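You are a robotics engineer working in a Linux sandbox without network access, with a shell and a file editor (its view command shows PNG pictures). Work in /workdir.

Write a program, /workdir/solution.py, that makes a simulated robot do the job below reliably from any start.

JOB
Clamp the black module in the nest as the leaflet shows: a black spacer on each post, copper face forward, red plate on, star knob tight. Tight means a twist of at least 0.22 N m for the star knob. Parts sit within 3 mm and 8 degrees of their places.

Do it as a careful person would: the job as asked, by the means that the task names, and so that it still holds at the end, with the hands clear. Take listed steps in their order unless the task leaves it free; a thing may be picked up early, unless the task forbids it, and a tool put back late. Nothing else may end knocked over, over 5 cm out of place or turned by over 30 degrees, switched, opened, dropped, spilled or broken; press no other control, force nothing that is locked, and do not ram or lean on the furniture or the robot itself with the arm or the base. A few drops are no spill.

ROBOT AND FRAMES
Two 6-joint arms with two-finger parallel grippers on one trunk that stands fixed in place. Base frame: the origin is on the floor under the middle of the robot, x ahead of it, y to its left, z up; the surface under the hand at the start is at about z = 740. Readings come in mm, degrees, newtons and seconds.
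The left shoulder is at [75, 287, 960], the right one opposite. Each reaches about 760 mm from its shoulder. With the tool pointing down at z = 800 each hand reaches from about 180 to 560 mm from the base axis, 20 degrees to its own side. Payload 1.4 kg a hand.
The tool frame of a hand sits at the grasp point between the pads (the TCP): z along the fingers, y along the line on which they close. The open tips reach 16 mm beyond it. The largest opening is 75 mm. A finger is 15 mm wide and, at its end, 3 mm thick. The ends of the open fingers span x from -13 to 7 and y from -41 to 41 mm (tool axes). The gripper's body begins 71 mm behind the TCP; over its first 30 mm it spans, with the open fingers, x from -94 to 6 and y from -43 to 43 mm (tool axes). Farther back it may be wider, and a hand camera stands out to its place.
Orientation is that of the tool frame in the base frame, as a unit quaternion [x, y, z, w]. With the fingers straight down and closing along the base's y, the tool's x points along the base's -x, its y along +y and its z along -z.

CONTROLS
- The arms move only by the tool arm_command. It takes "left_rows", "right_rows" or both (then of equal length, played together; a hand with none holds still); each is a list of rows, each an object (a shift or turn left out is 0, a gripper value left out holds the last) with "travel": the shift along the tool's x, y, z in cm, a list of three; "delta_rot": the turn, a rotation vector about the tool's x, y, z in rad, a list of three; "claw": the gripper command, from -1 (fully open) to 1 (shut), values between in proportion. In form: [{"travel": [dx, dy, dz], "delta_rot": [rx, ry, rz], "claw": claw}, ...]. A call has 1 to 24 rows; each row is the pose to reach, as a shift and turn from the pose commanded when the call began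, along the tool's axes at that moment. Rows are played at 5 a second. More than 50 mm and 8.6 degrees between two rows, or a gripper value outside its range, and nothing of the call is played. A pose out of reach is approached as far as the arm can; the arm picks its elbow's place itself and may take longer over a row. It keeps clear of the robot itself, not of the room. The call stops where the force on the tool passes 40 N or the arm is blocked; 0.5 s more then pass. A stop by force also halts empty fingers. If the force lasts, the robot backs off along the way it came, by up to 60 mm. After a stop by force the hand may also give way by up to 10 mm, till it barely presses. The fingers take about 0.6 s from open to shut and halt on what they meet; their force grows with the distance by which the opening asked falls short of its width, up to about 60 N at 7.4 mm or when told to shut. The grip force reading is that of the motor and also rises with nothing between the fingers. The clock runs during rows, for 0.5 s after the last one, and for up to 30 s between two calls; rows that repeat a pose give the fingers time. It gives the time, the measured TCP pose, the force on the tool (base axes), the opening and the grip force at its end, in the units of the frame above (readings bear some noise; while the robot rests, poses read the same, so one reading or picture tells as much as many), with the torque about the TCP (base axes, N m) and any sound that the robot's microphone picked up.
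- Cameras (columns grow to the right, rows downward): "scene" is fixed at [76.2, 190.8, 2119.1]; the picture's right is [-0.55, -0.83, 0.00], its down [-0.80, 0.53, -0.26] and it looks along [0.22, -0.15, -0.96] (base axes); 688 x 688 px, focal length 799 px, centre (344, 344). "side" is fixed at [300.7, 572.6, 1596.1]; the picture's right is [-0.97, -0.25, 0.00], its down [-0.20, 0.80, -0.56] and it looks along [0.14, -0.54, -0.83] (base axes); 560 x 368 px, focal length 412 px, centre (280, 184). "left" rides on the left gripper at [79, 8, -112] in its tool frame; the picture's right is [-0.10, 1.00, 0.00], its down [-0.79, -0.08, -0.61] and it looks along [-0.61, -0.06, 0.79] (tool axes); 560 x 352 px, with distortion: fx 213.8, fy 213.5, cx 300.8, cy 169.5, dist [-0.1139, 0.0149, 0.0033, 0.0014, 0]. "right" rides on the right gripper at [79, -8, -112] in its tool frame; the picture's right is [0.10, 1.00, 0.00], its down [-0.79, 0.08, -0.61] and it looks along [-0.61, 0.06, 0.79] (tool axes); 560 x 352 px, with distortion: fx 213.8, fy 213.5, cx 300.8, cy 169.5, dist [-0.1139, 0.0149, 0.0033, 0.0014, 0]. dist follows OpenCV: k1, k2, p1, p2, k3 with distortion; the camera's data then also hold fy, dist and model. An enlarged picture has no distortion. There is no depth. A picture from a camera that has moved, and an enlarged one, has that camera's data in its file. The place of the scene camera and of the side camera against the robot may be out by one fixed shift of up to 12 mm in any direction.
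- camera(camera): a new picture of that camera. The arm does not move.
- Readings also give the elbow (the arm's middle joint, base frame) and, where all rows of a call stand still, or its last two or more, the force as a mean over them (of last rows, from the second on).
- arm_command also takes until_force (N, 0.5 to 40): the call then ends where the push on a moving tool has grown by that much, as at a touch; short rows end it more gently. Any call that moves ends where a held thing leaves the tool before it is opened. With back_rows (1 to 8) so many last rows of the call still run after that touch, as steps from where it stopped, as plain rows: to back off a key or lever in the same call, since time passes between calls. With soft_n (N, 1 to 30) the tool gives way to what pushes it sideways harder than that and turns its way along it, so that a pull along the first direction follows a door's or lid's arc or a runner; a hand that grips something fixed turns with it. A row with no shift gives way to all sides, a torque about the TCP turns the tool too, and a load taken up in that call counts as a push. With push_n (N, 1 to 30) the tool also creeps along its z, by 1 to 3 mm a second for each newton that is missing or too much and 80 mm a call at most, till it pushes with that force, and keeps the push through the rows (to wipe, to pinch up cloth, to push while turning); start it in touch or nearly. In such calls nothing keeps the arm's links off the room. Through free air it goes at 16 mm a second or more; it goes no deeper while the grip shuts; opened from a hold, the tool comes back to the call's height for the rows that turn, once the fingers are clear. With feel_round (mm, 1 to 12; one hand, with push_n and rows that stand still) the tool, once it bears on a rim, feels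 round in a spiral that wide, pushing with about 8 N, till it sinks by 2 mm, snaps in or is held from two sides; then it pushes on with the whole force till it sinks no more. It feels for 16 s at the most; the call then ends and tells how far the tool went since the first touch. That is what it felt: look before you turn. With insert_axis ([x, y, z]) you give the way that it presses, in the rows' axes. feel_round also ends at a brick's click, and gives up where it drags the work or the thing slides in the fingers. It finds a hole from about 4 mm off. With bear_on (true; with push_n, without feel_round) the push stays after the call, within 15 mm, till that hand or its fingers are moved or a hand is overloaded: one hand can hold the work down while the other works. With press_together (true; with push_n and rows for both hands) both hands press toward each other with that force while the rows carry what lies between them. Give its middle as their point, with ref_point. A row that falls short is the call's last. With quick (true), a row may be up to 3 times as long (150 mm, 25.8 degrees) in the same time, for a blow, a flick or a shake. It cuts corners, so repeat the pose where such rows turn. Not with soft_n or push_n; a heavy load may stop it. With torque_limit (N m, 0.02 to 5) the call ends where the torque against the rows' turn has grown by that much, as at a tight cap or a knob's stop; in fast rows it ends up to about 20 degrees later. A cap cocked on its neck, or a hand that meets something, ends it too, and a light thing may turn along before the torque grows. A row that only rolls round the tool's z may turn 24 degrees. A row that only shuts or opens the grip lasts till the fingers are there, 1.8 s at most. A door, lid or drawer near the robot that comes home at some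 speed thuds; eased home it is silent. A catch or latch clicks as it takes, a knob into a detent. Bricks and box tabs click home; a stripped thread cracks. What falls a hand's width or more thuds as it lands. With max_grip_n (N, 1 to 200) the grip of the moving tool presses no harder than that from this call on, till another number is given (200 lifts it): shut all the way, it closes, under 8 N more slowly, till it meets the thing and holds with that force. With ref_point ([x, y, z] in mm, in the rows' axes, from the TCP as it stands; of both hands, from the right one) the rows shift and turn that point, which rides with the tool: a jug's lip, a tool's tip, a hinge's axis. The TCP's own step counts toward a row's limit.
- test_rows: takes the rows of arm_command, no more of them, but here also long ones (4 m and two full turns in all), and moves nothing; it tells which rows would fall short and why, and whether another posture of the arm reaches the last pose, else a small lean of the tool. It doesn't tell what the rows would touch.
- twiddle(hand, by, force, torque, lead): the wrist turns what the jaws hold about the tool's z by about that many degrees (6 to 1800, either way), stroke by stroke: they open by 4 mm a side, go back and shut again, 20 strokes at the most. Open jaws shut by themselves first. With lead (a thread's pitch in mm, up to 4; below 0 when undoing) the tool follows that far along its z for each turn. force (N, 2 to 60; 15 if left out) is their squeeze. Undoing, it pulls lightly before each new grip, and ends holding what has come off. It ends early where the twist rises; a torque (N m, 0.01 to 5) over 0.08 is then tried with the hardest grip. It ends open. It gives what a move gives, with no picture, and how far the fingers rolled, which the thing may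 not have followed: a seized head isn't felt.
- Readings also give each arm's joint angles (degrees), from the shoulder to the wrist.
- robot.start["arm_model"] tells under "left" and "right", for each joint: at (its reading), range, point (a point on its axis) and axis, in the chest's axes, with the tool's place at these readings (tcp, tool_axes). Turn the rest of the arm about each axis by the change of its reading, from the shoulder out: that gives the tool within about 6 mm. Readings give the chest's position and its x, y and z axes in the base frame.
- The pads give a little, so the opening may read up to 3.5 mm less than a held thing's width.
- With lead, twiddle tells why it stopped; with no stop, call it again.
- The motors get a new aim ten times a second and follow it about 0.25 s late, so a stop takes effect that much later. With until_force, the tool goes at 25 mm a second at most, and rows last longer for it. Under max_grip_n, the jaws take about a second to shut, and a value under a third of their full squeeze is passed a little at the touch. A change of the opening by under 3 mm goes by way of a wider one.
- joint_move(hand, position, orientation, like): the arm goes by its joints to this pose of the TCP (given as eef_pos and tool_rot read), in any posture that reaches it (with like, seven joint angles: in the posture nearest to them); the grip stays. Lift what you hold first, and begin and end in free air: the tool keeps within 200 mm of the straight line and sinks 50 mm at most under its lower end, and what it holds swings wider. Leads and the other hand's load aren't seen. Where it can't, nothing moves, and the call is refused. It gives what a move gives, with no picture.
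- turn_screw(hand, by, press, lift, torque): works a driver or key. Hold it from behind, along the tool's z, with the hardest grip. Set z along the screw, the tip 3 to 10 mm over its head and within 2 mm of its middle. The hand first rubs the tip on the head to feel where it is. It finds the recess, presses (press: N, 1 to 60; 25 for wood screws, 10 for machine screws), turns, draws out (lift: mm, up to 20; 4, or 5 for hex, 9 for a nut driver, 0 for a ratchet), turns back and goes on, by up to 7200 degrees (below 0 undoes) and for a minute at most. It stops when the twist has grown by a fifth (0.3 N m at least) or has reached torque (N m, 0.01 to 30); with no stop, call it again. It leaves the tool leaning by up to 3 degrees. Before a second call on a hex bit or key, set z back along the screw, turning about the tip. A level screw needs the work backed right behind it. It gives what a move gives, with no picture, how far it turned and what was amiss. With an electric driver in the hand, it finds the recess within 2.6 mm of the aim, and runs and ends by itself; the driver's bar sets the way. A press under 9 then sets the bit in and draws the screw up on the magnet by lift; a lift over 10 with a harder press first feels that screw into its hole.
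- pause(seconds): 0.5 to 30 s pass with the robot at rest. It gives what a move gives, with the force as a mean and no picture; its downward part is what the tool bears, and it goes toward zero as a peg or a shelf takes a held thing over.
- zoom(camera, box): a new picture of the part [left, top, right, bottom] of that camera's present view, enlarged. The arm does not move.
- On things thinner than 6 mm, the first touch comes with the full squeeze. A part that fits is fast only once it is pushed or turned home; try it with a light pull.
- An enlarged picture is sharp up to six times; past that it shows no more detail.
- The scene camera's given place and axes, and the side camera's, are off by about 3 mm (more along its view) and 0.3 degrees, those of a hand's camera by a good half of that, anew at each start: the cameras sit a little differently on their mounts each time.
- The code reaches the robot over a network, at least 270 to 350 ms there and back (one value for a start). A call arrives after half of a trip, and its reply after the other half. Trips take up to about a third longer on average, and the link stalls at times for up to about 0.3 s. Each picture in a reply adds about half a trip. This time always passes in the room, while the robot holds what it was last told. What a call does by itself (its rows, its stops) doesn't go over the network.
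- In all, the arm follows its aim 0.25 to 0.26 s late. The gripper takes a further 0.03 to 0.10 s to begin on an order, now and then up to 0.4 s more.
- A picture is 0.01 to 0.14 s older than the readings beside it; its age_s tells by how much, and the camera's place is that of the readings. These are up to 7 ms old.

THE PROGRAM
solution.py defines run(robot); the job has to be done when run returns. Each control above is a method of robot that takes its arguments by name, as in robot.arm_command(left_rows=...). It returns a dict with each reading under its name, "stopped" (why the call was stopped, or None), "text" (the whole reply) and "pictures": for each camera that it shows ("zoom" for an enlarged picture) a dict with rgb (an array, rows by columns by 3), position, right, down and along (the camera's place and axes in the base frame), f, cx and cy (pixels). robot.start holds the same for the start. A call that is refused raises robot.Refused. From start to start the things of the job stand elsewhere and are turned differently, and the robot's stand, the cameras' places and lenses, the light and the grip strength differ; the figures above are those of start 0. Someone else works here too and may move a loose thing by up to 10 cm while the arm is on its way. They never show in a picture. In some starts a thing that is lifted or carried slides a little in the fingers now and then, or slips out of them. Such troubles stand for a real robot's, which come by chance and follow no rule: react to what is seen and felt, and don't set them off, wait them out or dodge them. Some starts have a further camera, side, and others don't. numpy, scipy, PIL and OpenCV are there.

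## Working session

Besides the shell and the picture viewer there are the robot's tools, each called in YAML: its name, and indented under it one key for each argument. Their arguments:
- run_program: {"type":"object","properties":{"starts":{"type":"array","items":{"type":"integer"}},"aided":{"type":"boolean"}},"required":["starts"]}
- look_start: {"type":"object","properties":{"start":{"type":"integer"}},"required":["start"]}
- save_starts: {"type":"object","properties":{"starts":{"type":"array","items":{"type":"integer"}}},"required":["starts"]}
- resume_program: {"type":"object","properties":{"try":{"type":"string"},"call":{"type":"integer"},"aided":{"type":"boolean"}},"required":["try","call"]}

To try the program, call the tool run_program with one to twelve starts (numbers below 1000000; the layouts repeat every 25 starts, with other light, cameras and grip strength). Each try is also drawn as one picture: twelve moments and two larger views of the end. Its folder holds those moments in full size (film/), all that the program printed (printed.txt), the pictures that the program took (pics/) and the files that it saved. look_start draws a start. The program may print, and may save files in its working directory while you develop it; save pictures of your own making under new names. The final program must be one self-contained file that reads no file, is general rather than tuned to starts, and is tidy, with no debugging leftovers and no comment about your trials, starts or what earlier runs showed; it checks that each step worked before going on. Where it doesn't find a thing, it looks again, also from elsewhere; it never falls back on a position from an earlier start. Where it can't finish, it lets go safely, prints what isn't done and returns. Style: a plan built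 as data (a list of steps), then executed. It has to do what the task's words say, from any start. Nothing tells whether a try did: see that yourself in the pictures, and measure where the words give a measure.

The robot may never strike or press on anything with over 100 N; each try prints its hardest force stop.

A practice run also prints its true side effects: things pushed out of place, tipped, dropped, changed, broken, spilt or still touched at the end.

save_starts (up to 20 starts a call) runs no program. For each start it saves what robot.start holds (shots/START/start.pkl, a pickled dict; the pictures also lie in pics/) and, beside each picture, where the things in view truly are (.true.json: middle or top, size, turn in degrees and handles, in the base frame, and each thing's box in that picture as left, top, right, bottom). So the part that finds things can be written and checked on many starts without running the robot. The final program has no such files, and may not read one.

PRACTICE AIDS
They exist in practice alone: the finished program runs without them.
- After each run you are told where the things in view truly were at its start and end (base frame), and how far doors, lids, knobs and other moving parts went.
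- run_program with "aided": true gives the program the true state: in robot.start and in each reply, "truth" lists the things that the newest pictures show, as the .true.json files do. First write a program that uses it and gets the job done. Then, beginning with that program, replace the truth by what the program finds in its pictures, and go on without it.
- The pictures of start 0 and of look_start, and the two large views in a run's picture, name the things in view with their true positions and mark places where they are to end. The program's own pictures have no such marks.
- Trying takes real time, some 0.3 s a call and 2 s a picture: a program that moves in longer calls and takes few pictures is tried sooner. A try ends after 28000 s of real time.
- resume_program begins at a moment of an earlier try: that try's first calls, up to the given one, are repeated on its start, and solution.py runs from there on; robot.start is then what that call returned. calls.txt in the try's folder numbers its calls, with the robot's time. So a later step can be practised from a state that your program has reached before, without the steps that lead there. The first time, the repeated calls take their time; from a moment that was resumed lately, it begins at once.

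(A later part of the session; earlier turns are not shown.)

```bash
cd /workdir && cat src/10_geometry.py src/20_shapes.py src/25_parts.py src/30_vision.py
```

```text
"""Clamps the black module in the nest: four spacers, the module, the red plate and the star knob.

The parts are found by fitting their shapes to the pictures. Each arm learns its own errors from views
of the nest, and every pick and insertion is then steered and checked by the camera on the hand.
"""
import itertools
from collections import namedtuple
from contextlib import suppress

import cv2
import numpy as np
from scipy.ndimage import binary_dilation, binary_erosion, binary_opening, label, maximum_filter
from scipy.optimize import least_squares
from scipy.spatial import ConvexHull
from scipy.spatial.transform import Rotation

DEG = np.pi / 180
TABLE_Z = 740.0


class Trouble(Exception):
    """A step did not work; the text says what was seen or felt."""


# ---------------------------------------------------------------- poses (4 x 4, mm)

def rot(vector):
    return cv2.Rodrigues(np.asarray(vector, float))[0]


def rotvec(R):
    return Rotation.from_matrix(R).as_rotvec()


def pose(R=np.eye(3), t=(0, 0, 0)):
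    T = np.eye(4)
    T[:3, :3], T[:3, 3] = R, t
    return T


def shift(x=0.0, y=0.0, z=0.0):
    return pose(t=(x, y, z))


def upright(x, y, z, yaw):
    return pose(rot([0, 0, yaw]), (x, y, z))


def inv(T):
    return pose(T[:3, :3].T, -T[:3, :3].T @ T[:3, 3])


def apply(T, points):
    return np.asarray(points, float) @ T[:3, :3].T + T[:3, 3]


def nudge(six):
    """The pose with this shift and rotation vector."""
    return pose(rot(six[3:]), six[:3])


def between(A, B):
    """Shift and rotation vector from pose A to pose B, in A's axes."""
    D = inv(A) @ B
    return np.r_[D[:3, 3], rotvec(D[:3, :3])]


def adjoint(T):
    """Turns a small nudge in the axes of pose T into the same nudge in the axes that T is given in."""
    R = T[:3, :3]
    return np.block([[R, np.cross(T[:3, 3], R.T).T], [np.zeros((3, 3)), R]])


def yaw_of(T):
    return np.arctan2(T[1, 0] - T[0, 1], T[0, 0] + T[1, 1])


def tilt_of(T):
    return np.arccos(np.clip(T[2, 2], -1, 1))


def wrap(angle, period=2 * np.pi):
    return (angle + period / 2) % period - period / 2


def norm(v):
    return float(np.linalg.norm(v))


def spread(mm, degrees):
    """Standard deviations of a pose; each argument is one number or three."""
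    return np.r_[np.broadcast_to(mm, 3), np.broadcast_to(degrees, 3) * DEG].astype(float)


# ---------------------------------------------------------------- shapes

GREEN, GREY, BLACK, YELLOW, RED, WHITE, COPPER, UNKNOWN = range(8)
TYPICAL_RGB = np.array([[100, 140, 110], [120, 124, 120], [10, 10, 10], [140, 140, 20],
                        [160, 35, 25], [190, 192, 188], [130, 75, 35], [0, 0, 0]], float)


class Solid:
    """A convex piece of one colour, perhaps with round holes (x, y, radius) along z."""

    def __init__(self, points, colour, holes=(), traced=True):
        points = np.asarray(points, float)
        hull = ConvexHull(points)
        self.planes = np.unique(hull.equations.round(6), axis=0)
        self.colour, self.holes, self.points = colour, holes, points[hull.vertices]
        self.middle = (points.min(0) + points.max(0)) / 2
        self.radius = np.linalg.norm(points - self.middle, axis=1).max()
        edges = [points[np.delete(hull.simplices[i], k)]
                 for i, near in enumerate(hull.neighbors) for k, j in enumerate(near)
                 if i < j and hull.equations[i, :3] @ hull.equations[j, :3] < 0.9999]
        for x, y, radius in holes:
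            for z in (points[:, 2].min(), points[:, 2].max()):
                rim = np.array([(u, v, z) for u, v in circle(x, y, radius, 16)])
                edges += list(np.stack([rim, np.roll(rim, 1, 0)], 1))
        self.edges = np.array(edges if traced else np.zeros((0, 2, 3)))

    def moved(self, T):
        """A copy at another pose, without its holes."""
        return Solid(apply(T, self.points), self.colour)

    def depth(self, eye, rays):
        """How far along each ray from the eye the solid begins (inf where it is missed)."""
        out = np.full(len(rays), np.inf)
        to = self.middle - eye
        near = np.flatnonzero(to @ to - (rays @ to) ** 2 / np.einsum("nc,nc->n", rays, rays) < self.radius ** 2)
        if not len(near):
            return out
        slope = self.planes[:, :3] @ rays[near].T + 1e-12
        cut = -(self.planes[:, :3] @ eye + self.planes[:, 3])[:, None] / slope
        enter = np.where(slope < 0, cut, -1e9).max(0)
        leave = np.where(slope > 0, cut, 1e9).min(0)
        hit = (enter < leave) & (enter > 0)
        for x, y, radius in self.holes:
            off = [np.linalg.norm(eye[:2] + rays[near, :2] * t[:, None] - (x, y), axis=1)
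                   for t in (enter, leave)]
            hit &= np.maximum(*off) > radius
        out[near[hit]] = enter[hit]
        return out


def circle(x, y, radius, count=24):
    angles = np.arange(count) * 2 * np.pi / count
    radius = radius * (1 + (np.pi / count) ** 2 / 3)
    return np.c_[x + radius * np.cos(angles), y + radius * np.sin(angles)]


def prism(outline, z0, z1, colour, **more):
    return Solid([(x, y, z) for x, y in outline for z in (z0, z1)], colour, **more)


def box(xs, ys, zs, colour, bevel=0.0, **more):
    corners = np.array(list(itertools.product(xs, ys, zs)), float)
    inward = bevel * np.sign(corners.mean(0) - corners)
    return Solid(np.unique(np.concatenate([corners + inward * (1 - axis) for axis in np.eye(3)]), axis=0), colour, **more)


def filled(solids, spacing):
    """Points spread through some solids."""
    pairs = [pair for solid in solids for pair in itertools.combinations(solid.points, 2)]
    points = np.concatenate([np.linspace(a, b, 2 + int(norm(a - b) / spacing)) for a, b in pairs])
    return points[np.unique((points / spacing).round(), axis=0, return_index=True)[1]]


# ---------------------------------------------------------------- the things of the job
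# Each has its origin under its middle. The nest's x runs along it and its y to the back;
# a part has the nest's axes once it is in place.

DECK = 36.0
POSTS = [(x, y) for y in (29.0, -29.0) for x in (-65.0, 65.0)]
POST_TOP = DECK + 27.5
STUD, STUD_TOP = (0.0, 18.0), DECK + 39.5
POCKET = (0.0, -18.0, 10.0)
PLATE_TOP = DECK + 22
THREAD_LENGTH, PITCH = 6.7, 1.25


class Kind:
    """What a thing looks like (solids), the room it takes (bulk), its symmetry (period) and its weight (N).

    Its rests are its poses on level ground: upright, and after each of its falls (rotation vectors in degrees).
    """

    def __init__(self, name, solids, bulk, period=2 * np.pi, weight=0.0, falls=()):
        self.name, self.solids, self.bulk, self.period, self.weight = name, solids, bulk, period, weight
        self.corners = np.concatenate([s.points for s in bulk])
        self.height = self.corners[:, 2].max()
        self.radius = np.linalg.norm(self.corners[:, :2], axis=1).max()
        self.middle = np.array([0, 0, self.height / 2])
        self.rests = [np.eye(4)]
        for R in (rot(np.multiply(fall, DEG)) for fall in falls):
            self.rests.append(pose(R, -np.r_[(R @ self.middle)[:2], (self.corners @ R[2]).min()]))

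    def rest(self, T):
        """The rest that a pose comes nearest to."""
        return max(self.rests, key=lambda rest: rest[2, :3] @ T[2, :3])

    def footing(self, T):
        """The level pose of the ground under a thing at pose T."""
        ground = T @ inv(self.rest(T))
        return upright(*ground[:3, 3], yaw_of(ground))

    def levelled(self, T):
        """A measured pose made level, unless it is clearly askew."""
        return self.footing(T) @ self.rest(T) if tilt_of(T @ inv(self.rest(T))) < 4 * DEG else T

    def settled(self, T):
        """A measured pose set on the table, unless it clearly lies on something else."""
        T = self.levelled(T)
        above = self.heights(T).min() - TABLE_Z
        return shift(z=-above) @ T if above < 12 else T

    def heights(self, T):
        return apply(T, self.corners)[:, 2]

    def turned(self, T, degrees):
        """A pose turned about the thing's middle by a rotation vector in the base's axes."""
        R, middle = rot(np.multiply(degrees, DEG)), apply(T, self.middle)
        return pose(R, middle - R @ middle) @ T


def nest_kind():
    def pin(x, y, radius, top):
        rings = ((radius, DECK), (radius, top - 3), (radius - 1.2, top))
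        return Solid([(u, v, z) for r, z in rings for u, v in circle(x, y, r, 12)], GREY)

    pins = [pin(x, y, 3, POST_TOP) for x, y in POSTS] + [pin(*STUD, 4, STUD_TOP)]
    solids = [box((-100, 100), (-54.9, 54.9), (7.2, 7.3), GREY), box((-78, 78), (-44.6, 44), (7.3, DECK), GREY),
              box((-50.7, 50.7), (-33.6, -2.5), (DECK - 1, DECK + 0.02), BLACK),
              box((-55, 55), (-44.7, -43.6), (16.5, 28.4), YELLOW)]
    walls = [box(xs, ys, (0, DECK), GREY) for xs, ys in (((-78, -49), (-44, 44)), ((49, 78), (-44, 44)),
                                                        ((-78, 78), (-44.6, -32)), ((-78, 78), (-4, 44)))]
    return Kind("nest", solids + pins, [box((-100, 100), (-55, 55), (0, 8), GREY)] + walls + pins)


def leaflet_kind():
    def board(y0, y1, z0, z1, colour, **more):
        return Solid([(x, y + z * 0.51, z) for x in (-210, 210) for y in (y0, y1) for z in (z0, z1)], colour, **more)
    return Kind("leaflet", [board(0, 2, 0, 100, WHITE), board(0, 2, 100, 265, UNKNOWN)], [board(0, 60, 0, 265, UNKNOWN)])


def module_kind():
    solids = [box((-45, 45), (-8.5, 10.3), (0, 41.75), BLACK, bevel=0.9), box((-41.2, 41.2), (-7, 8.2), (40, 41.9), WHITE),
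              box((31.65, 45.1), (-9.4, -2.5), (8, 41.85), WHITE), box((-44.7, 31.9), (-9.35, -8.3), (35.9, 41.3), WHITE),
              box((-45.05, 31.55), (-9.4, -8.4), (2.9, 35.9), COPPER)]
    falls = [(180, 0, 0), (90, 0, 0), (-90, 0, 0), (0, 90, 0), (0, -90, 0)]
    return Kind("module", solids, [box((-45, 45), (-10, 10), (0, 42), BLACK)], weight=0.55, falls=falls)


def plate_kind():
    holes = [(x, y, 4) for x, y in POSTS] + [(*STUD, 5)]
    solids = [box((-78, 78), (-39.9, 39.9), (0, 6), RED, holes=holes), box((-30, 30), (-15, -5), (6, 21), RED)]
    return Kind("plate", solids, solids, weight=1.8)


def knob_kind():
    lobe = np.array([(20.1, 1.5), (18.6, 3.9), (12.8, 7.4)])
    lobe = np.r_[lobe, lobe * (1, -1)]
    lobes = [prism(np.r_[lobe, -lobe] @ rot([0, 0, k * np.pi / 3])[:2, :2].T, 22, 34, BLACK) for k in range(3)]
    shank = prism(circle(0, 0, 10.3), 3.5, 22, BLACK)
    solids = lobes + [shank, prism(circle(0, 0, 10.3), 0, 3.5, UNKNOWN)]
    bulk = [prism(circle(0, 0, 10.3, 8), 0, 22, BLACK), prism(circle(0, 0, 19, 12), 22, 34, BLACK)]
    return Kind("knob", solids, bulk, np.pi / 3, weight=0.25, falls=[(70, 0, 0)])


NEST, LEAFLET, MODULE, PLATE, KNOB = nest_kind(), leaflet_kind(), module_kind(), plate_kind(), knob_kind()
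SPACER = Kind("spacer", [prism(circle(0, 0, 11, 32), 0, 15.8, BLACK)], [prism(circle(0, 0, 11, 12), 0, 16, BLACK)], 0.0)
TRUNK = Kind("trunk", [], [box((-100, 163), (-600, 600), (600, 893), UNKNOWN)])
NEEDED = {NEST: 1, SPACER: 4, MODULE: 1, PLATE: 1, KNOB: 1}


def fingers(gap, colour=BLACK, pad=0.0):
    """The two fingers in the tool frame, grown by pad."""
    tip = [(5.2, 0, 16), (5.2, 2.6, 16), (-5.5, 0, 16), (-5.5, 2.6, 16), (5.7, 0, 14.5), (5.7, 3, 14.5), (-14.2, 0, 6)]
    middle = list(itertools.product((5.6, -28.2), (0.35, 7.6), (-11.2,)))
    root = list(itertools.product((6, -75), (5.4, 24.3), (-52,)))
    grow = pad * np.r_[np.eye(3), -np.eye(3)]
    pieces = [(np.array(points)[:, None] + grow).reshape(-1, 3) + (0, gap / 2, 0) for points in (tip + middle, middle + root)]
    return [Solid(points * (1, side, 1), colour) for side in (-1, 1) for points in pieces]

# ---------------------------------------------------------------- fitting shapes to pictures

class View:
    """An undistorted picture and the pose of its camera."""

    def __init__(self, picture, T=None):
        self.rgb = np.asarray(picture["rgb"], np.float32)
        self.f, self.centre = float(picture["f"]), np.array([picture["cx"], picture["cy"]], float)
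        self.size = np.array(self.rgb.shape[1::-1])
        axes = np.array([picture["right"], picture["down"], picture["along"]], float).T
        self.given = pose(Rotation.from_matrix(axes).as_matrix(), picture["position"])
        self.T = self.given if T is None else T

    def project(self, points):
        local = apply(inv(self.T), points)
        return self.centre + self.f * local[..., :2] / np.maximum(local[..., 2:], 1e-3)

    def rays(self, pixels):
        flat = (np.asarray(pixels, float) - self.centre) / self.f
        return np.concatenate([flat, np.ones_like(flat[..., :1])], -1) @ self.T[:3, :3].T

    def inside(self, pixels, margin=0):
        return ((pixels > margin) & (pixels < self.size - margin)).all(-1)

    def sample(self, pixels, image=None):
        grid = (np.asarray(pixels) - 0.5).astype(np.float32)
        flat = grid.reshape(-1, grid.shape[-2], 2)
        out = cv2.remap(self.rgb if image is None else image, flat[..., 0], flat[..., 1],
                        cv2.INTER_LINEAR, borderMode=cv2.BORDER_REPLICATE)
        return out.reshape(grid.shape[:-1] + out.shape[2:])

    def cast(self, pixels, scene):
        """Colour, depth and solid that each pixel should show; a scene lists (solids, pose)."""
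        rays, eye = self.rays(pixels), self.T[:3, 3]
        colour, depth = np.full(len(rays), GREEN), np.full(len(rays), np.inf)
        owner = np.full(len(rays), -1)
        count = 0
        for solids, T in scene:
            local_eye, local_rays = apply(inv(T), eye), rays @ T[:3, :3]
            for solid in solids:
                d = solid.depth(local_eye, local_rays)
                nearer = d < depth
                colour[nearer], depth[nearer], owner[nearer] = solid.colour, d[nearer], count
                count += 1
        return colour, depth, owner


def chroma(rgb):
    total = rgb[..., :1] + rgb[..., 1:2] + rgb[..., 2:]
    return (rgb - total / 3) / (total + 30)


def edge_keys(colour_a, colour_b):
    """Weights on (log brightness, chroma) that make the step from colour a to b about +1."""
    step = chroma(TYPICAL_RGB[colour_b]) - chroma(TYPICAL_RGB[colour_a])
    keys = np.c_[np.zeros(len(step)), step / np.maximum((step ** 2).sum(1, keepdims=True), 1e-9)]
    dark = (colour_a == BLACK) | (colour_b == BLACK)
    keys[dark] = 0
    keys[dark, 0] = np.where(colour_a[dark] == BLACK, 1, -1)
    return keys


def features(rgb):
    light = np.maximum(np.maximum(rgb[..., :1], rgb[..., 1:2]), rgb[..., 2:])
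    return np.concatenate([np.log(light + 25), chroma(rgb)], -1)


class Outline:
    """Points on the edges of a body where a view should show a change of colour."""

    def __init__(self, view, solids, T, others, spacing=5.0, margin=4.0):
        ends = np.concatenate([s.edges for s in solids])
        owner = np.concatenate([[i] * len(s.edges) for i, s in enumerate(solids)])
        ahead = (apply(inv(view.T) @ T, ends)[..., 2] > 20).all(1)
        ends, owner = ends[ahead], owner[ahead]
        drawn = view.project(apply(T, ends))
        length = np.linalg.norm(drawn[:, 1] - drawn[:, 0], axis=1)
        total = np.r_[0, np.cumsum(np.minimum(length, 800))]
        marks = np.arange(spacing / 2, total[-1], spacing)
        edge = np.searchsorted(total, marks) - 1
        part = ((marks - total[edge]) / np.diff(total)[edge])[:, None]
        points = ends[edge, 0] * (1 - part) + ends[edge, 1] * part
        along = (drawn[edge, 1] - drawn[edge, 0]) / length[edge, None]
        pixels = view.project(apply(T, points))
        keep = view.inside(pixels, margin)
        points, along, pixels, owner = points[keep], along[keep], pixels[keep], owner[edge][keep]
        normals = along[:, ::-1] * (1, -1)
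        probes = pixels[:, None] + normals[:, None] * np.array([-margin, -0.3, 0.3, margin])[:, None]
        colour, depth, seen = (a.reshape(-1, 4) for a in view.cast(probes.reshape(-1, 2), [(solids, T)] + list(others)))
        own_depth = apply(inv(view.T) @ T, points)[:, 2]
        keep = ((seen[:, 1] == owner) != (seen[:, 2] == owner)) & (depth[:, 1:3].min(1) > own_depth - 4)
        keep &= (colour[:, 0] == colour[:, 1]) & (colour[:, 2] == colour[:, 3]) & (colour[:, 1] != colour[:, 2])
        keep &= (colour != UNKNOWN).all(1) & ~np.isin(colour, (GREY, WHITE)).all(1)
        self.view, self.points, self.normals = view, points[keep], normals[keep]
        self.colours = colour[keep, 1:3]
        self.keys = edge_keys(*self.colours.T)
        self.owner = owner[keep]

    def measure(self, T, reach):
        """How far (px) the picture's edge lies from each point, and its strength."""
        steps = np.arange(-reach - 4, reach + 5)
        pixels = self.view.project(apply(T, self.points))
        line = pixels[:, None] + self.normals[:, None] * steps[:, None]
        along = self.normals[:, None, ::-1] * (1.5, -1.5)
        rgb = sum(self.view.sample(line + k * along) for k in (-1, 0, 1)) / 3
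        level = np.einsum("nkc,nc->nk", features(rgb), self.keys)
        rise = (level[:, 4:] + level[:, 3:-1] - level[:, 1:-3] - level[:, :-4])[:, 2:-2] / 2
        peak = rise >= maximum_filter(rise, (1, 3))
        merit = np.minimum(rise, 0.6) * peak * (1 - 0.4 * np.abs(steps[4:-4]) / reach)
        best, rows = merit.argmax(1), np.arange(len(rgb))
        window = rgb[rows[:, None], best[:, None] + np.arange(1, 8)]
        change = np.diff(window, axis=1)
        slope = np.maximum(np.einsum("nkc,nc->nk", change, change[:, 1:-1].sum(1)), 0) ** 2 + 1e-9
        offset = steps[4:-4][best] + slope @ (np.arange(6) - 2.5) / slope.sum(1)
        return offset, (rise * peak)[rows, best]

    def slopes(self, T):
        """Pixels that each point moves across its edge for a nudge of the body."""
        M = inv(self.view.T) @ T
        local = apply(M, self.points)
        across = np.c_[self.normals, -(self.normals * local[:, :2]).sum(1) / local[:, 2]]
        across = (across * self.view.f / local[:, 2:]) @ M[:3, :3]
        return np.c_[across, np.cross(self.points, across)]


class Fit:
    """A body's pose, refined until its edges match the views; sigma is the guess's spread, in the given axes."""

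    def __init__(self, views, solids, guess, sigma, others=(), reaches=(12, 6, 3, 3), axes=None, start=None):
        self.T = guess if start is None else start
        root = (np.eye(6) if axes is None else adjoint(inv(axes) @ guess)) / sigma[:, None]
        belief = root.T @ root
        for reach in reaches:
            self.outlines = [o for o in (Outline(v, solids, self.T, others) for v in views) if len(o.points)]
            if not self.outlines:
                self.share, self.count, self.merit = 0.0, 0, 0.0
                return
            offset, strength = map(np.concatenate, zip(*(o.measure(self.T, reach) for o in self.outlines)))
            J = np.concatenate([o.slopes(self.T) for o in self.outlines])
            trust = np.clip((strength - 0.15) / 0.3, 0, 1)
            step, prior = np.zeros(6), between(guess, self.T)
            for scale in np.geomspace(reach, max(0.6, reach / 6), 8):
                weight = trust / (1 + ((offset - J @ step) / scale) ** 2) ** 2 / (2.5 * scale) ** 2
                step = np.linalg.solve((J.T * weight) @ J + belief, (J.T * weight) @ offset - belief @ prior)
            self.T = self.T @ nudge(step)
        self.good = (np.abs(offset - J @ step) < 1.5) & (strength > 0.25)
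        self.count, self.share = int(self.good.sum()), float(self.good.mean())
        self.merit = np.sqrt(self.count) * self.share ** 2


def sweep(view, solids, guesses, others=(), reach=40):
    """Of the guessed poses, each slid across the picture by up to reach px, the best match."""
    cell = int(np.ceil(reach / 22))
    small = cv2.resize(view.rgb, None, fx=1 / cell, fy=1 / cell, interpolation=cv2.INTER_AREA)
    far = reach // cell
    slopes = np.concatenate(np.gradient(cv2.GaussianBlur(features(small), (0, 0), 1.0) * 3, axis=(1, 0)), -1)
    slopes = np.pad(slopes.astype(np.float32), ((far, far + 2), (far, far + 2), (0, 0)))
    best = (-1.0, guesses[0])
    for T in guesses:
        outline = Outline(view, solids, T, others, spacing=3.0 * cell + 3, margin=2.0)
        if len(outline.points) < 8:
            continue
        corners = (view.project(apply(T, outline.points)) / cell).astype(int)
        keys = np.c_[outline.keys * outline.normals[:, :1], outline.keys * outline.normals[:, 1:]].astype(np.float32)
        score = sum(np.clip(slopes[v:v + 2 * far + 1, u:u + 2 * far + 1] @ key, -0.2, 0.6)
                    for (u, v), key in zip(corners, keys)) / (len(keys) + 4) / 0.6
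        if score.max() > best[0]:
            slide = (np.array(np.unravel_index(score.argmax(), score.shape))[::-1] - far) * cell
            depth = apply(inv(view.T) @ T, outline.points.mean(0))[2]
            best = (float(score.max()), shift(*view.T[:3, :2] @ slide * depth / view.f) @ T)
    return best[1]


def agreement(view, solids, T, others=()):
    """The share of a body's pixels that are dark where it is black and red where it is red, and only there."""
    drawn = view.project(apply(T, np.concatenate([solid.points for solid in solids])))
    grid = np.stack(np.meshgrid(*np.linspace(drawn.min(0) - 8, drawn.max(0) + 8, 70).T), -1).reshape(-1, 2)
    grid = grid[view.inside(grid)]
    if len(grid) < 100:
        return 0.0
    colour, _, owner = view.cast(grid, [(solids, T)] + list(others))
    rgb = view.sample(grid)
    light = rgb.max(-1)
    own, around = (owner >= 0) & (owner < len(solids)) & (colour != UNKNOWN), ~np.isin(colour, (BLACK, UNKNOWN))
    if own.sum() < 20 or around.sum() < 20:
        return 0.0
    light, red = light / np.median(light[around] + 1), rgb[:, 0] > 2.2 * rgb[:, 1] + 10
    right = np.select([colour == BLACK, colour == RED, colour == COPPER],
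                      [(light < 0.5) & ~red, red, (light > 0.5) | red], (light > 0.25) & ~red)
    return float(right[own].mean())
```

```bash
cd /workdir && cat src/50_bench.py src/60_planner.py; ls runs/027* | head -40
```

```text
# ---------------------------------------------------------------- what stands where

ASKEW = np.c_[np.r_[[(0, 0)], circle(0, 0, 13, 6), circle(0, 0, 28, 12)], np.zeros(19)]


class Thing:
    def __init__(self, kind, T, fixed=False):
        self.kind, self.T, self.fixed = kind, T, fixed

    def cage(self, margin, T=None):
        """Points that enclose it with a margin."""
        low, high = self.kind.corners.min(0) - margin, self.kind.corners.max(0) + margin
        return apply(self.T if T is None else T, list(itertools.product(*zip(low, high))))


def on_table(T):
    return upright(T[0, 3], T[1, 3], TABLE_Z, yaw_of(T))


def lengthwise(points):
    """A pose on the table in the middle of these points, with x along them and to the right."""
    along = np.linalg.eigh(np.cov(points[:, :2].T))[1][:, 1]
    return upright(*points.mean(0)[:2], TABLE_Z, np.arctan2(along[1], along[0]) % np.pi - np.pi)


def along_sight(view, kind, T, rise):
    """A pose that looks much the same in the view but lies higher by rise."""
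    ray = apply(T, kind.middle) - view.T[:3, 3]
    return shift(*ray * rise / ray[2]) @ T


def greenness(rgb):
    return (rgb[..., 1] - (rgb[..., 0] + rgb[..., 2]) / 2) / (rgb[..., 1] + 40)


def right_way_round(view, T, others):
    """A plate's pose or its half turn, whichever has the stud's hole where the picture shows no red."""
    def openness(turned):
        pixels = view.project(apply(turned, [(x, y, 3) for x, y in circle(*STUD, 1.5, 8)]))
        shown = view.inside(pixels) & (view.cast(pixels, others)[1] > apply(inv(view.T) @ turned, (0, 0, 0))[2] - 20)
        return ((greenness(view.sample(pixels[None])[0]) + 0.25).clip(-0.25, 0.25) * shown).sum()
    return max((T, T @ upright(0, 0, 0, np.pi)), key=openness)


class Chart:
    """A view laid flat on the table, which shows where the table is bare."""
    CELL = 2.0

    def __init__(self, view, hidden_by=()):
        self.view = view
        x, y = np.meshgrid(np.arange(180, 760, self.CELL), np.arange(-640, 640, self.CELL), indexing="ij")
        self.points = np.stack([x, y, np.full_like(x, TABLE_Z + 10)], -1)
        self.pixels = view.project(self.points)
        self.seen = view.inside(self.pixels, 2)
        self.seen[self.seen] = np.isinf(view.cast(self.pixels[self.seen], hidden_by)[1])
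        self.rgb = cv2.GaussianBlur(view.sample(self.pixels), (0, 0), 0.7)
        green = greenness(self.rgb)
        surely = self.seen & (green > 0.07) & (self.rgb[..., 1] > self.rgb[..., 2] * 1.08)
        if surely.sum() < 2000:
            raise Trouble("the green table is not in view")
        self.bare = (self.seen & (green > 0.5 * np.median(green[surely])) & (self.rgb[..., 1] > self.rgb[..., 2])
                     & (self.rgb[..., 1] > 0.45 * np.median(self.rgb[surely, 1])))
        light = self.rgb.max(-1)
        self.dark = light < 0.4 * np.median(self.rgb[surely, 1])
        self.reddish = self.rgb[..., 0] > 1.3 * self.rgb[..., 1] + 5
        patches = label(binary_opening(self.bare, iterations=3))[0]
        table = patches == np.bincount(patches[patches > 0]).argmax()
        outline = cv2.convexHull(cv2.findNonZero(table.astype(np.uint8)))
        self.top = cv2.fillConvexPoly(np.zeros(x.shape, np.uint8), outline, 1) > 0

    def colours(self, scene):
        """The colour that a scene should give each cell."""
        colours = np.full(self.top.shape, GREEN)
        colours[self.top] = self.view.cast(self.pixels[self.top], scene)[0]
        return colours

    def blobs(self, mask, least):
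        """The patches of a mask with at least this area, largest first."""
        patches, count = label(binary_opening(mask & self.top & self.seen, iterations=2))
        areas = np.bincount(patches.ravel())[1:] * self.CELL ** 2
        return [patches == i + 1 for i in np.argsort(-areas) if areas[i] >= least]


class Bench:
    """The things found so far and the room that they leave."""

    def __init__(self):
        self.things, self.nest, self.leaflet = [], None, None
        self.spots, self.fallen = np.zeros((0, 3)), {}

    def lose(self, thing, T):
        """Gives up a part that was last at pose T, and may have fallen anyhow."""
        self.things.remove(thing)
        self.fallen[thing.kind] = apply(T, thing.kind.middle)

    def may_lie_askew(self, kind):
        return kind in self.fallen and kind in (MODULE, PLATE)

    def loose(self, kind):
        return [thing for thing in self.things if thing.kind is kind and not thing.fixed]

    def missing(self):
        return [kind for kind, count in NEEDED.items() if sum(thing.kind is kind for thing in self.things) < count]

    def scene(self, *but):
        return [(thing.kind.solids, thing.T) for thing in self.things if thing not in but]

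    def room(self, points, *but):
        """The least distance (up to 40 mm) of each set of points from the things."""
        flat = np.ascontiguousarray(np.reshape(points, (-1, 3)).T)
        out = np.full(flat.shape[1], 40.0)
        for thing in self.things + [Thing(TRUNK, np.eye(4))]:
            if thing not in but:
                corners = apply(thing.T, thing.kind.corners)
                near = np.flatnonzero(((flat > corners.min(0)[:, None] - 40) & (flat < corners.max(0)[:, None] + 40)).all(0))
                for solid in thing.kind.bulk if len(near) else ():
                    planes = solid.planes @ inv(thing.T)
                    out[near] = np.minimum(out[near], (planes[:, :3] @ flat[:, near] + planes[:, 3:]).max(0))
        return out.reshape(points.shape[:-1]).min(-1)

    def bears(self, kind, T):
        """Whether a part could lie still at this pose: flat on the table, or else on another thing."""
        lowest = kind.heights(T).min() - TABLE_Z
        if tilt_of(T @ inv(kind.rest(T))) < 5 * DEG and abs(lowest) < 12:
            return self.room(apply(T, [kind.middle]), *self.loose(kind)) > 3
        points = apply(T, filled(kind.bulk, 8))
        now, lower = self.room(np.array([points, points - (0, 0, 12)]), *self.loose(kind))
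        return lowest > -10 and now > -8 and lower < min(now, 4)

    def match(self, view, kind, guess, yaws, reach, others, askew=False):
        """The best fit of a kind that lies within reach (mm) of a guess, turned by one of the yaws (degrees)."""
        pixels = int(reach * view.f / max(apply(inv(view.T), guess[:3, 3])[2], 50)) + 2
        fine = ASKEW if askew else [(0, 0, yaw) for yaw in ((-3, -1.5, 0, 1.5, 3) if kind.period else [0])]
        found = guess
        for turns, far in (([(0, 0, yaw) for yaw in yaws], pixels), (fine, 8 + pixels // (2 if askew else 16))):
            found = sweep(view, kind.solids, [kind.turned(found, turn) for turn in turns], others, far)
            found = along_sight(view, kind, found, apply(guess, kind.middle)[2] - apply(found, kind.middle)[2])
        if askew:
            return Fit([view], kind.solids, found, spread(10, 10), others, (16, 12, 8, 5, 3, 3))
        sigma = spread((8, 8, 2.5), (0.5, 0.5, 6 if kind.period else 0.01))
        return Fit([view], kind.solids, found, sigma, others, axes=kind.footing(found))

    def locate(self, view, kind, guess, yaws, reach, others, trust=1.0):
        """The best match of a part, either way round, and how well the picture's colours agree with it.

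        The way round that was guessed is kept unless the other matches more than trust times as well.
        """
        def scored(fit, weight):
            agrees = agreement(view, kind.solids, fit.T, others)
            return weight * fit.merit * agrees ** 4, fit, agrees

        ways = [(guess, trust)]
        if kind is MODULE or kind is KNOB and tilt_of(guess) > 1:
            ways.append((kind.turned(guess, (0, 0, 180)), 1.0))
        matches = [scored(self.match(view, kind, T, yaws, reach, others), weight) for T, weight in ways]
        if self.may_lie_askew(kind) and not any(fit.share > 0.9 and fit.count > 40 for _, fit, _ in matches):
            for (T, weight), lowest in itertools.product(ways, TABLE_Z + np.arange(0, STUD_TOP, 12)):
                T = kind.footing(T) @ kind.rest(T)
                T = along_sight(view, kind, T, lowest - kind.heights(T).min())
                if self.room(apply(T, filled(kind.bulk, 12)), *self.loose(kind)) < reach / 2:
                    fit = self.match(view, kind, T, yaws, reach, others, askew=True)
                    matches += [scored(fit, 0.8 * weight)] * int(self.bears(kind, fit.T))
        _, fit, agrees = max(matches, key=lambda match: match[0])
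        if kind is PLATE:
            fit = Fit([view], kind.solids, right_way_round(view, fit.T, others), spread(3, (0.5, 0.5, 2)), others)
        return fit, agrees

    def find_nest(self, chart, closer):
        blobs = [blob for blob in chart.blobs(chart.dark, 1500) if blob.sum() * chart.CELL ** 2 < 5000]
        for blob in sorted(blobs, key=lambda blob: chart.bare[binary_dilation(blob, iterations=4)].mean()):
            guess = lengthwise(chart.points[blob]) @ shift(y=18)
            fit = self.match(closer(Thing(NEST, guess).cage(30)), NEST, guess, range(-6, 7, 4), 25, [])
            if fit.share > 0.6:
                self.nest = Thing(NEST, on_table(fit.T), fixed=True)
                self.things.append(self.nest)
                leaflet = max((self.match(chart.view, LEAFLET, self.nest.T @ shift(x, 85), range(-15, 16, 5),
                                          45, self.scene()[:1]) for x in range(-160, 161, 80)), key=lambda fit: fit.count)
                self.leaflet = Thing(LEAFLET, on_table(leaflet.T), fixed=True)
                self.things.append(self.leaflet)
                return

    def identify(self, view, points, red):
        """The part that best explains these points of a chart, or None."""
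        guess, others = lengthwise(points), self.scene()
        extent = np.linalg.norm(points - points.mean(0), axis=1).max()
        found = []
        for kind in [PLATE] if red else [SPACER, KNOB, MODULE]:
            fallen = kind in self.fallen and kind in self.missing()
            if kind.radius > 1.6 * extent + 4 and not (red or fallen) or self.fallen and kind not in self.missing():
                continue
            yaws = {SPACER: [0], KNOB: range(0, 60, 10)}.get(kind, range(-18, 19, 6))
            reach = np.clip(extent - kind.radius, 0, 60) + 16
            if fallen and kind.period:
                yaws, reach = range(-90, 90, 9), reach + kind.radius / 2
            for rest in kind.rests if fallen else kind.rests[:1]:
                fit, agrees = self.locate(view, kind, guess @ rest, yaws, reach, others)
                T = kind.settled(fit.T)
                if fit.share > (0.65 if fallen else 0.5) and fit.count >= 12 and agrees > 0.8 and self.bears(kind, T):
                    found.append((fit.merit * agrees ** 4, Thing(kind, T)))
        return max(found, key=lambda item: item[0])[1] if found else None

    def survey(self, view, closer, hidden_by=()):
        """Adds the things that a view shows on the table; closer gives an enlarged view of some points."""
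        chart = Chart(view, hidden_by)
        if self.nest is None:
            self.find_nest(chart, closer)
        if self.nest is None:
            return
        if not len(self.spots):
            self.spots = chart.points[::12, ::12][binary_erosion(chart.top, iterations=30)[::12, ::12]]
        for thing in [thing for thing in self.things if not thing.fixed]:
            shown = (chart.colours([(thing.kind.solids, thing.T)]) != GREEN) & chart.seen
            if shown.any() and chart.bare[shown].mean() > 0.5:
                self.things.remove(thing)
        across, behind, _ = np.moveaxis(apply(inv(self.leaflet.T), chart.points), -1, 0)
        done = behind > np.where(np.abs(across) < 235, 60, 200)
        for _ in range(14):
            expected = chart.colours(self.scene())
            known = binary_dilation(expected != GREEN, iterations=3)
            if any(map(self.may_lie_askew, self.missing())):
                known &= ~(chart.reddish & (expected <= BLACK) | chart.dark & (expected <= GREY))
            blobs = [blob for blob in chart.blobs(~chart.bare & ~known & ~done, 110)
                     if (chart.bare | known)[binary_dilation(blob, iterations=4) & ~blob].mean() > 0.5]
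            if not blobs or self.fallen and not self.missing():
                return
            falls = [self.fallen[kind] for kind in self.missing() if kind in self.fallen]
            blob = min(blobs, key=lambda blob: norm(chart.points[blob].mean(0) - falls[0]) if falls else 0)
            points, red = chart.points[blob], np.median(greenness(chart.rgb[blob])) < -0.35
            margin = 50 if falls else 25
            thing = self.identify(closer(np.r_[points + (margin, margin, 30), points - (margin, margin, 10)]), points, red)
            if thing is not None:
                self.things.append(thing)
            else:
                done |= blob


# ---------------------------------------------------------------- choosing grips and ways

CARRY_Z = TABLE_Z + STUD_TOP + 10
LEANS = [(tilt, 0) for tilt in (0, 10, 20, 27, 33, 38)]
QUARTER_TURN_LEANS = [(35, -20), (-30, 20)]
OPENING = 11.0
STROKE = 60 * DEG
RELAY_COST = 6.0
FINGER = np.r_[fingers(0)[2].points, filled(fingers(0)[2:3], 4.5), filled(fingers(0)[3:], 13)]
BODY = filled([box((-94, 6), (-62, 62), (-100, -54), BLACK), box((58, 100), (-28, 28), (-135, -92), BLACK)], 21)


def hand_points(gap):
    finger = FINGER + (0, gap / 2, 0)
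    return np.r_[finger, finger * (1, -1, 1), BODY]


def placed(Ts, points):
    """The points under each of many poses."""
    return points @ np.swapaxes(Ts[..., :3, :3], -1, -2) + Ts[..., None, :3, 3]


class Grips:
    """The ways to hold a kind: tool poses in its frame, for each side and lean.

    A side is a rest of the kind (its number), the hand's turn (degrees), the width gripped, the place of the
    fingertips and a cost of taking it so. A lean is the hand's tilt (degrees) and how far beyond that place it grips.
    """

    def __init__(self, kind, sides, leans=LEANS):
        rests, _, self.widths, _, self.costs = (np.array(column) for column in zip(*sides))
        self.hands, self.standing = np.array([hand_points(width + OPENING) for width in self.widths]), rests == 0
        self.alike = np.eye(len(sides), dtype=bool) | np.outer(self.standing, self.standing) & (kind.period < np.pi)
        self.centred = np.array([beyond == 0 for _, beyond in leans])
        self.T = np.array([[inv(kind.rests[rest]) @ self.grip(turn * DEG, tips, tilt * DEG, beyond) for tilt, beyond in leans]
                           for rest, turn, _, tips, _ in sides])

    @staticmethod
    def grip(turn, tips, tilt, beyond):
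        R = pointing(turn, tilt)
        pinch = R @ (-2, 0, 9) - rot([0, 0, turn])[:, 0] * beyond
        return pose(R, np.subtract(tips, (*pinch[:2], (FINGER @ R.T)[:, 2].min())))


GRIPS = {
    SPACER: Grips(SPACER, [(0, turn, 22, (0, 0, 3.5), 0) for turn in range(0, 360, 15)]),
    KNOB: Grips(KNOB, [(0, turn, 35, (0, 0, 21.5), np.inf if turn % 60 else 0) for turn in range(0, 360, 15)]
                + [(1, turn, 38.5, (0, -9, 10), 0) for turn in (90, 270)], LEANS + [(-33, 0)]),
    PLATE: Grips(PLATE, [(0, turn, 60 if turn % 180 else 10, (0, -10, 8.5), 0) for turn in range(0, 360, 90)]),
    MODULE: Grips(MODULE, [(rest, turn, 20, (0, 0, 21.5), 0) for rest in (0, 1) for turn in (0, 180)]
                  + [(rest, turn, 42, tips, cost) for rest in (2, 3) for turn in (0, 180)
                     for tips, cost in (((0, 0, 3.5), 0), ((-22, 0, 12), 25), ((22, 0, 12), 25))], LEANS + QUARTER_TURN_LEANS)}


def costs(bench, arm, thing, T):
    """What each grip costs with a thing at pose T: inf where it is out of reach or has no room."""
    grips = GRIPS[thing.kind]
    tools = T @ grips.T
    above = shift(z=CARRY_Z - thing.kind.heights(T).min()) @ tools
    q = arm.roughly(tools)
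    slack = np.minimum(arm.chain.slack(q), arm.chain.slack(arm.roughly(above)))
    room = (tools[..., 2, :3] @ BODY.T + tools[..., 2, 3:]).min(-1) - TABLE_Z - 12
    closes_level = np.abs((thing.kind.rest(T) @ grips.T)[..., 2, 1]) < 0.1
    usable = (slack > 3) & (room > 1.5) & closes_level
    if usable.any():
        points = placed(tools[usable], grips.hands[np.nonzero(usable)[0]])
        room[usable] = np.minimum(room[usable], bench.room(np.concatenate([points, points + (0, 0, 25)], 1), thing))
    tilt = np.arccos(np.clip(-tools[..., 2, 2], -1, 1))
    cost = 30 / np.clip(room, 1, 15) + 60 / np.clip(slack, 1, 25) + (tilt / (20 * DEG)) ** 2
    for failed in arm.failed_at:
        cost += 10 * (np.abs(q - failed).max(-1) < 8 * DEG)
    return np.where(usable & (room > 1.5), cost + (q[..., 5] / 1.2) ** 2 + 6 * q[..., 4] ** 2, np.inf)


def stroke_costs(bench, arm, knob, T):
    """What each grip on the knob costs at the worst point of a clockwise stroke that begins with it."""
    cost = costs(bench, arm, knob, T)[GRIPS[KNOB].standing]
    return np.max([np.roll(cost, k, 0) for k in range(1 + round(len(cost) * STROKE / (2 * np.pi)))], axis=0)


class Transfer:
    """The cheapest way for one arm to take a thing from one pose and set it down at another."""

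    def __init__(self, arm, thing, goal, take, leave, final=False):
        grips = GRIPS[thing.kind]
        total = np.where(grips.alike[..., None], (take + grips.costs[:, None])[:, None] + leave, np.inf)
        first, second, lean = np.unravel_index(total.argmin(), total.shape)
        self.arm, self.thing, self.cost, self.final = arm, thing, total.min(), final
        self.grip, self.width = grips.T[first, lean], grips.widths[first]
        self.goal = goal @ grips.T[second, lean] @ inv(self.grip)


def free_poses(bench, thing):
    """Poses on the table where a thing can be set down for a new grip; a fallen one may also go on end."""
    kind, now = thing.kind, thing.kind.rest(thing.T)
    rests = [rest for rest in kind.rests if rest is now or tilt_of(now) > 1 and (tilt_of(rest) < 1 or abs(rest[2, 0]) > 0.5)]
    stances = [upright(0, 0, TABLE_Z, yaw * DEG) @ rest for rest in rests
               for yaw in (range(0, 360, 20) if kind.period > np.pi or tilt_of(rest) > 1 else [0])]
    body, spots, poses = filled(kind.bulk, 12), [], []
    for x, y, _ in sorted(bench.spots, key=lambda spot: np.hypot(spot[0] - 340, 0.6 * (spot[1] - 0.3 * thing.T[1, 3]))):
        if len(spots) < 14 and all(np.hypot(x - u, y - v) > 40 for u, v in spots):
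            Ts = shift(x, y) @ np.array(stances)
            Ts = Ts[bench.room(placed(Ts, body), thing) > 18]
            spots += [(x, y)] * bool(len(Ts))
            poses += list(Ts)
    return poses


def choose(bench, arms, things, goal):
    """The next transfer that brings one of the things to a goal, by way of up to three free poses if need be."""
    def cheapest(transfers):
        return min(transfers, key=lambda transfer: transfer.cost)

    take = {(arm, thing): costs(bench, arm, thing, thing.T) for arm in arms for thing in things}
    leave = {arm: np.where(GRIPS[things[0].kind].centred, costs(bench, arm, things[0], goal), np.inf) for arm in arms}
    best = cheapest(Transfer(arm, thing, goal, cost, leave[arm], final=True) for (arm, thing), cost in take.items())
    if best.cost < 30:
        return best
    thing = min(take, key=lambda key: take[key].min())[1]
    relays = [(T, {arm: costs(bench, arm, thing, T) for arm in arms}) for T in free_poses(bench, thing)]
    for _ in range(3 if relays else 0):
        onward = [RELAY_COST + min(Transfer(arm, thing, goal, there[arm], leave[arm]).cost for arm in arms) for _, there in relays]
        best = cheapest([best] + [Transfer(arm, thing, T, take[arm, thing], there[arm] + rest)
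                                  for (T, there), rest in zip(relays, onward) for arm in arms])
        leave = {arm: np.min([there[arm] + rest for (_, there), rest in zip(relays, onward)], axis=0) for arm in arms}
    return best


def route(bench, arm, goal, gap):
    """Readings along a free way from where the arm is to a true pose."""
    points, but = hand_points(gap), ()
    if arm.held is not None:
        points, but = np.r_[points, apply(arm.grip, filled(arm.held.kind.bulk, 12))], (arm.held,)
    start = arm.T
    ways = []
    for back, up in ((0, 0), (30, 20), (70, 30), (120, 50)):
        corners = [start, shift(-back, 0, up) @ start, shift(-back, 0, up) @ goal, goal] if back else [start, goal]
        if min(arm.chain.slack(arm.readings(T)) for T in corners[1:-1] or [goal]) < -2:
            continue
        Ts = []
        for A, B in zip(corners, corners[1:]):
            first, last = arm.readings(A), arm.readings(B)
            count = 2 + int(max(norm(A[:3, 3] - B[:3, 3]) / 26, np.abs(last - first).max() / (5.5 * DEG)))
            for part in eased(count):
                T = arm.truly(first + (last - first) * part)
                Ts.append(shift(z=A[2, 3] + (B[2, 3] - A[2, 3]) * part - T[2, 3]) @ T)
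        room = bench.room(placed(np.array(Ts), points), *but)
        ways.append((room.min(), Ts))
        if room.min() >= min(10, room[0] - 1, room[-1] - 1):
            break
    room, Ts = max(ways, key=lambda way: way[0], default=(0, []))
    if room < 2:
        raise Trouble("no free way for the arm")
    return [arm.readings(T) for T in Ts]


def viewpoints(bench, arm, target):
    """Tool poses, clear of everything, from which the hand's camera sees a point."""
    Ts = []
    for yaw, tilt, away in itertools.product(range(-120, 121, 20), (-10, 5, 20, 35), (200, 260, 320)):
        R = pointing(yaw * DEG, tilt * DEG)
        Ts.append(pose(R, target - R @ (arm.mount[:3, 3] + away * np.array([-0.4, 0, 0.917]))))
    Ts = np.array(Ts)
    Ts = Ts[(arm.chain.slack(arm.roughly(Ts)) > 10) & (Ts[:, 2, 3] > CARRY_Z + 35)]
    return Ts[bench.room(placed(Ts, hand_points(75))) > 39]
runs/027_start102:
calls.txt
f001.jpg
f001.pkl
f002.jpg
f002.pkl
f003.jpg
f003.pkl
f004.jpg
f004.pkl
f005.jpg
f005.pkl
f006.jpg
f006.pkl
f007.jpg
f007.pkl
f008.jpg
f008.pkl
f009.jpg
f009.pkl
f010.jpg
f010.pkl
f011.jpg
f011.pkl
f012.jpg
f012.pkl
f013.jpg
f013.pkl
f014.jpg
f014.pkl
f015.jpg
f015.pkl
f016.jpg
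f016.pkl
f017.jpg
f017.pkl
f018.jpg
f018.pkl
f019.jpg
f019.pkl
```

```bash
cd /workdir && ls runs/027_start104 | grep -v '^f0\|^f1' | head; ls runs/027_start104/film; ls runs | tail -30; tail -40 runs/027_start104/printed.txt; cat dev/debug.py; cat dev/mk.py
```

```text
calls.txt
film
film.png
log.txt
pics
printed.txt
solution.py
state0.b64
state119.b64
state144.b64
00_0s.png
01_31s.png
02_77s.png
03_105s.png
04_154s.png
05_192s.png
06_272s.png
07_358s.png
08_495s.png
09_622s.png
10_819s.png
11_890s.png
020_start56
021_start53
021_start56
021_start60
021_start82
022_start53
023_start53
024_start53
025_start53
025_start56
025_start61
025_start63
025_start79
025_start82
026_start75
026_start76
026_start78
026_start80
026_start81
026_start83
026_start84
026_start85
027_start102
027_start104
027_start75
027_start78
027_start86
027_start87
027_start88
027_start89
Trouble (put the module in its pocket, copper face forward): let go on purpose
Trouble (put the red plate on): let go on purpose
Trouble (set the star knob on the stud): let go on purpose
Trouble (set the star knob on the stud): no knob is to be seen
Trouble (set the star knob on the stud): no knob is to be seen
Trouble (set the star knob on the stud): no knob is to be seen
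Trouble (set the star knob on the stud): no knob is to be seen
Trouble (set the star knob on the stud): no knob is to be seen
Not done: set the star knob on the stud; tighten the star knob; check the plate and take the hands clear
import os,time,pickle,sys
np.set_printoptions(suppress=True,precision=1,linewidth=200)
_log=open('log.txt','w'); _n=[0]; _clock=[0]
def note(*a):
    print(f'[{_clock[0]}]',*[round(x,2) if isinstance(x,float) else x for x in a],file=_log,flush=True)
_Fit=Fit
class Fit(_Fit):
    def __init__(self,views,solids,guess,*a,**k):
        _Fit.__init__(self,views,solids,guess,*a,**k)
        fr=sys._getframe(1); who=fr.f_code.co_name
        while who in('match','locate','<listcomp>','<genexpr>'): fr=fr.f_back; who=fr.f_code.co_name
        if who in('identify','find_nest','<genexpr>') or who=='confirm' and solids is KNOB.solids and self.share<.5: return
        _n[0]+=1; v=views[0]
        im=np.ascontiguousarray((255*(v.rgb[:,:,::-1]/255)**.7).astype(np.uint8))
        if self.count:
            i=0
            for o in self.outlines:
                if o.view is v:
                    for p,g in zip(v.project(apply(self.T,o.points)),self.good[i:i+len(o.points)]):
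                        cv2.circle(im,tuple(int(x) for x in (p-.5)*16),14,(0,255,0) if g else (255,0,255),-1,cv2.LINE_AA,4)
                i+=len(o.points)
        cv2.putText(im,f'{_n[0]} {who} {self.share:.2f}',(4,14),0,.5,(0,255,255),1)
        cv2.imwrite(f'f{_n[0]:03d}.jpg',im)
        pickle.dump((v.T,v.f,v.centre,guess,self.T,_clock[0]),open(f'f{_n[0]:03d}.pkl','wb'))
        note(' fit',_n[0],who,self.share,self.count,between(guess,self.T)/[1,1,1,DEG,DEG,DEG])
class _Spy:
    def __init__(s,r): s.r=r; s.start=r.start; s.Refused=r.Refused
    def __getattr__(s,n):
        def f(**k):
            out=getattr(s.r,n)(**k); _clock[0]+=1
            if out.get('stopped'): note('STOPPED',out['stopped'])
            for l in out['text'].split('\n'):
                if any(x in l.lower() for x in('sound','heard','microph','thud','click','crack')): note('SOUND',l)
            return out
        return f
import base64,zlib
_KINDS={k.name:k for k in(NEST,LEAFLET,SPACER,MODULE,PLATE,KNOB)}
_ARM=('errors','mount','given_mount','command','command_known','asked','first_grip','failed_at','shut','q','gap','sightings','grip')
def save_state(w,extra=None):
    st=w.robot.start
    start={k:v for k,v in st.items() if k not in('pictures','truth','text')}
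    start['pictures']={c:{**p,'rgb':np.zeros(p['rgb'].shape,np.uint8)} for c,p in st['pictures'].items()}
    d=dict(start=start,clock=_clock[0],things=[(t.kind.name,t.T,t.fixed) for t in w.bench.things],spots=w.bench.spots,fallen={k.name:v for k,v in w.bench.fallen.items()},busy=w.busy and w.busy.name,extra=extra,
           arms=[{k:getattr(a,k) for k in _ARM} for a in w.arms],held=[w.bench.things.index(a.held) if a.held in w.bench.things else None for a in w.arms])
    open(f'state{_clock[0]}.b64','wb').write(base64.b64encode(zlib.compress(pickle.dumps(d)))); note('STATE',extra)
def load_state(robot,text):
    d=pickle.loads(zlib.decompress(base64.b64decode(text))); r=_Spy(robot); r.start=d['start']; w=Worker(r); _clock[0]=d['clock']
    w.bench.things=[Thing(_KINDS[n],T,f) for n,T,f in d['things']]; w.bench.nest,w.bench.leaflet=w.bench.things[:2]; w.bench.spots=d['spots']; w.bench.fallen={_KINDS[n]:(d['fallen'][n] if isinstance(d['fallen'],dict) else np.array([400.,0,800])) for n in d.get('fallen',())}
    for a,s,h in zip(w.arms,d['arms'],d['held']):
        a.__dict__.update(s); a.held=None if h is None else w.bench.things[h]
        if a.name==d['busy']: w.busy=a
    return w,d['extra']

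def note_step(w,i):
    note('STEP',i,build_plan()[i].text); save_state(w,i)
_run=run
def run(robot):
    global TIGHT,GUARD
    PROBE(robot)
    _run(_Spy(robot))
def PROBE(robot): pass
"""usage: mk.py [extra dev files or state.b64...]  -> solution.py = src + extras"""
import glob,sys
s=''.join(open(f).read() for f in sorted(glob.glob('/workdir/src/*.py')))
for f in sys.argv[1:]: s+='\n\n'+(f'STATE={open(f).read()!r}' if f.endswith('.b64') else open(f).read())
compile(s,'solution.py','exec'); open('/workdir/solution.py','w').write(s); print(len(s.splitlines()),'lines')
```

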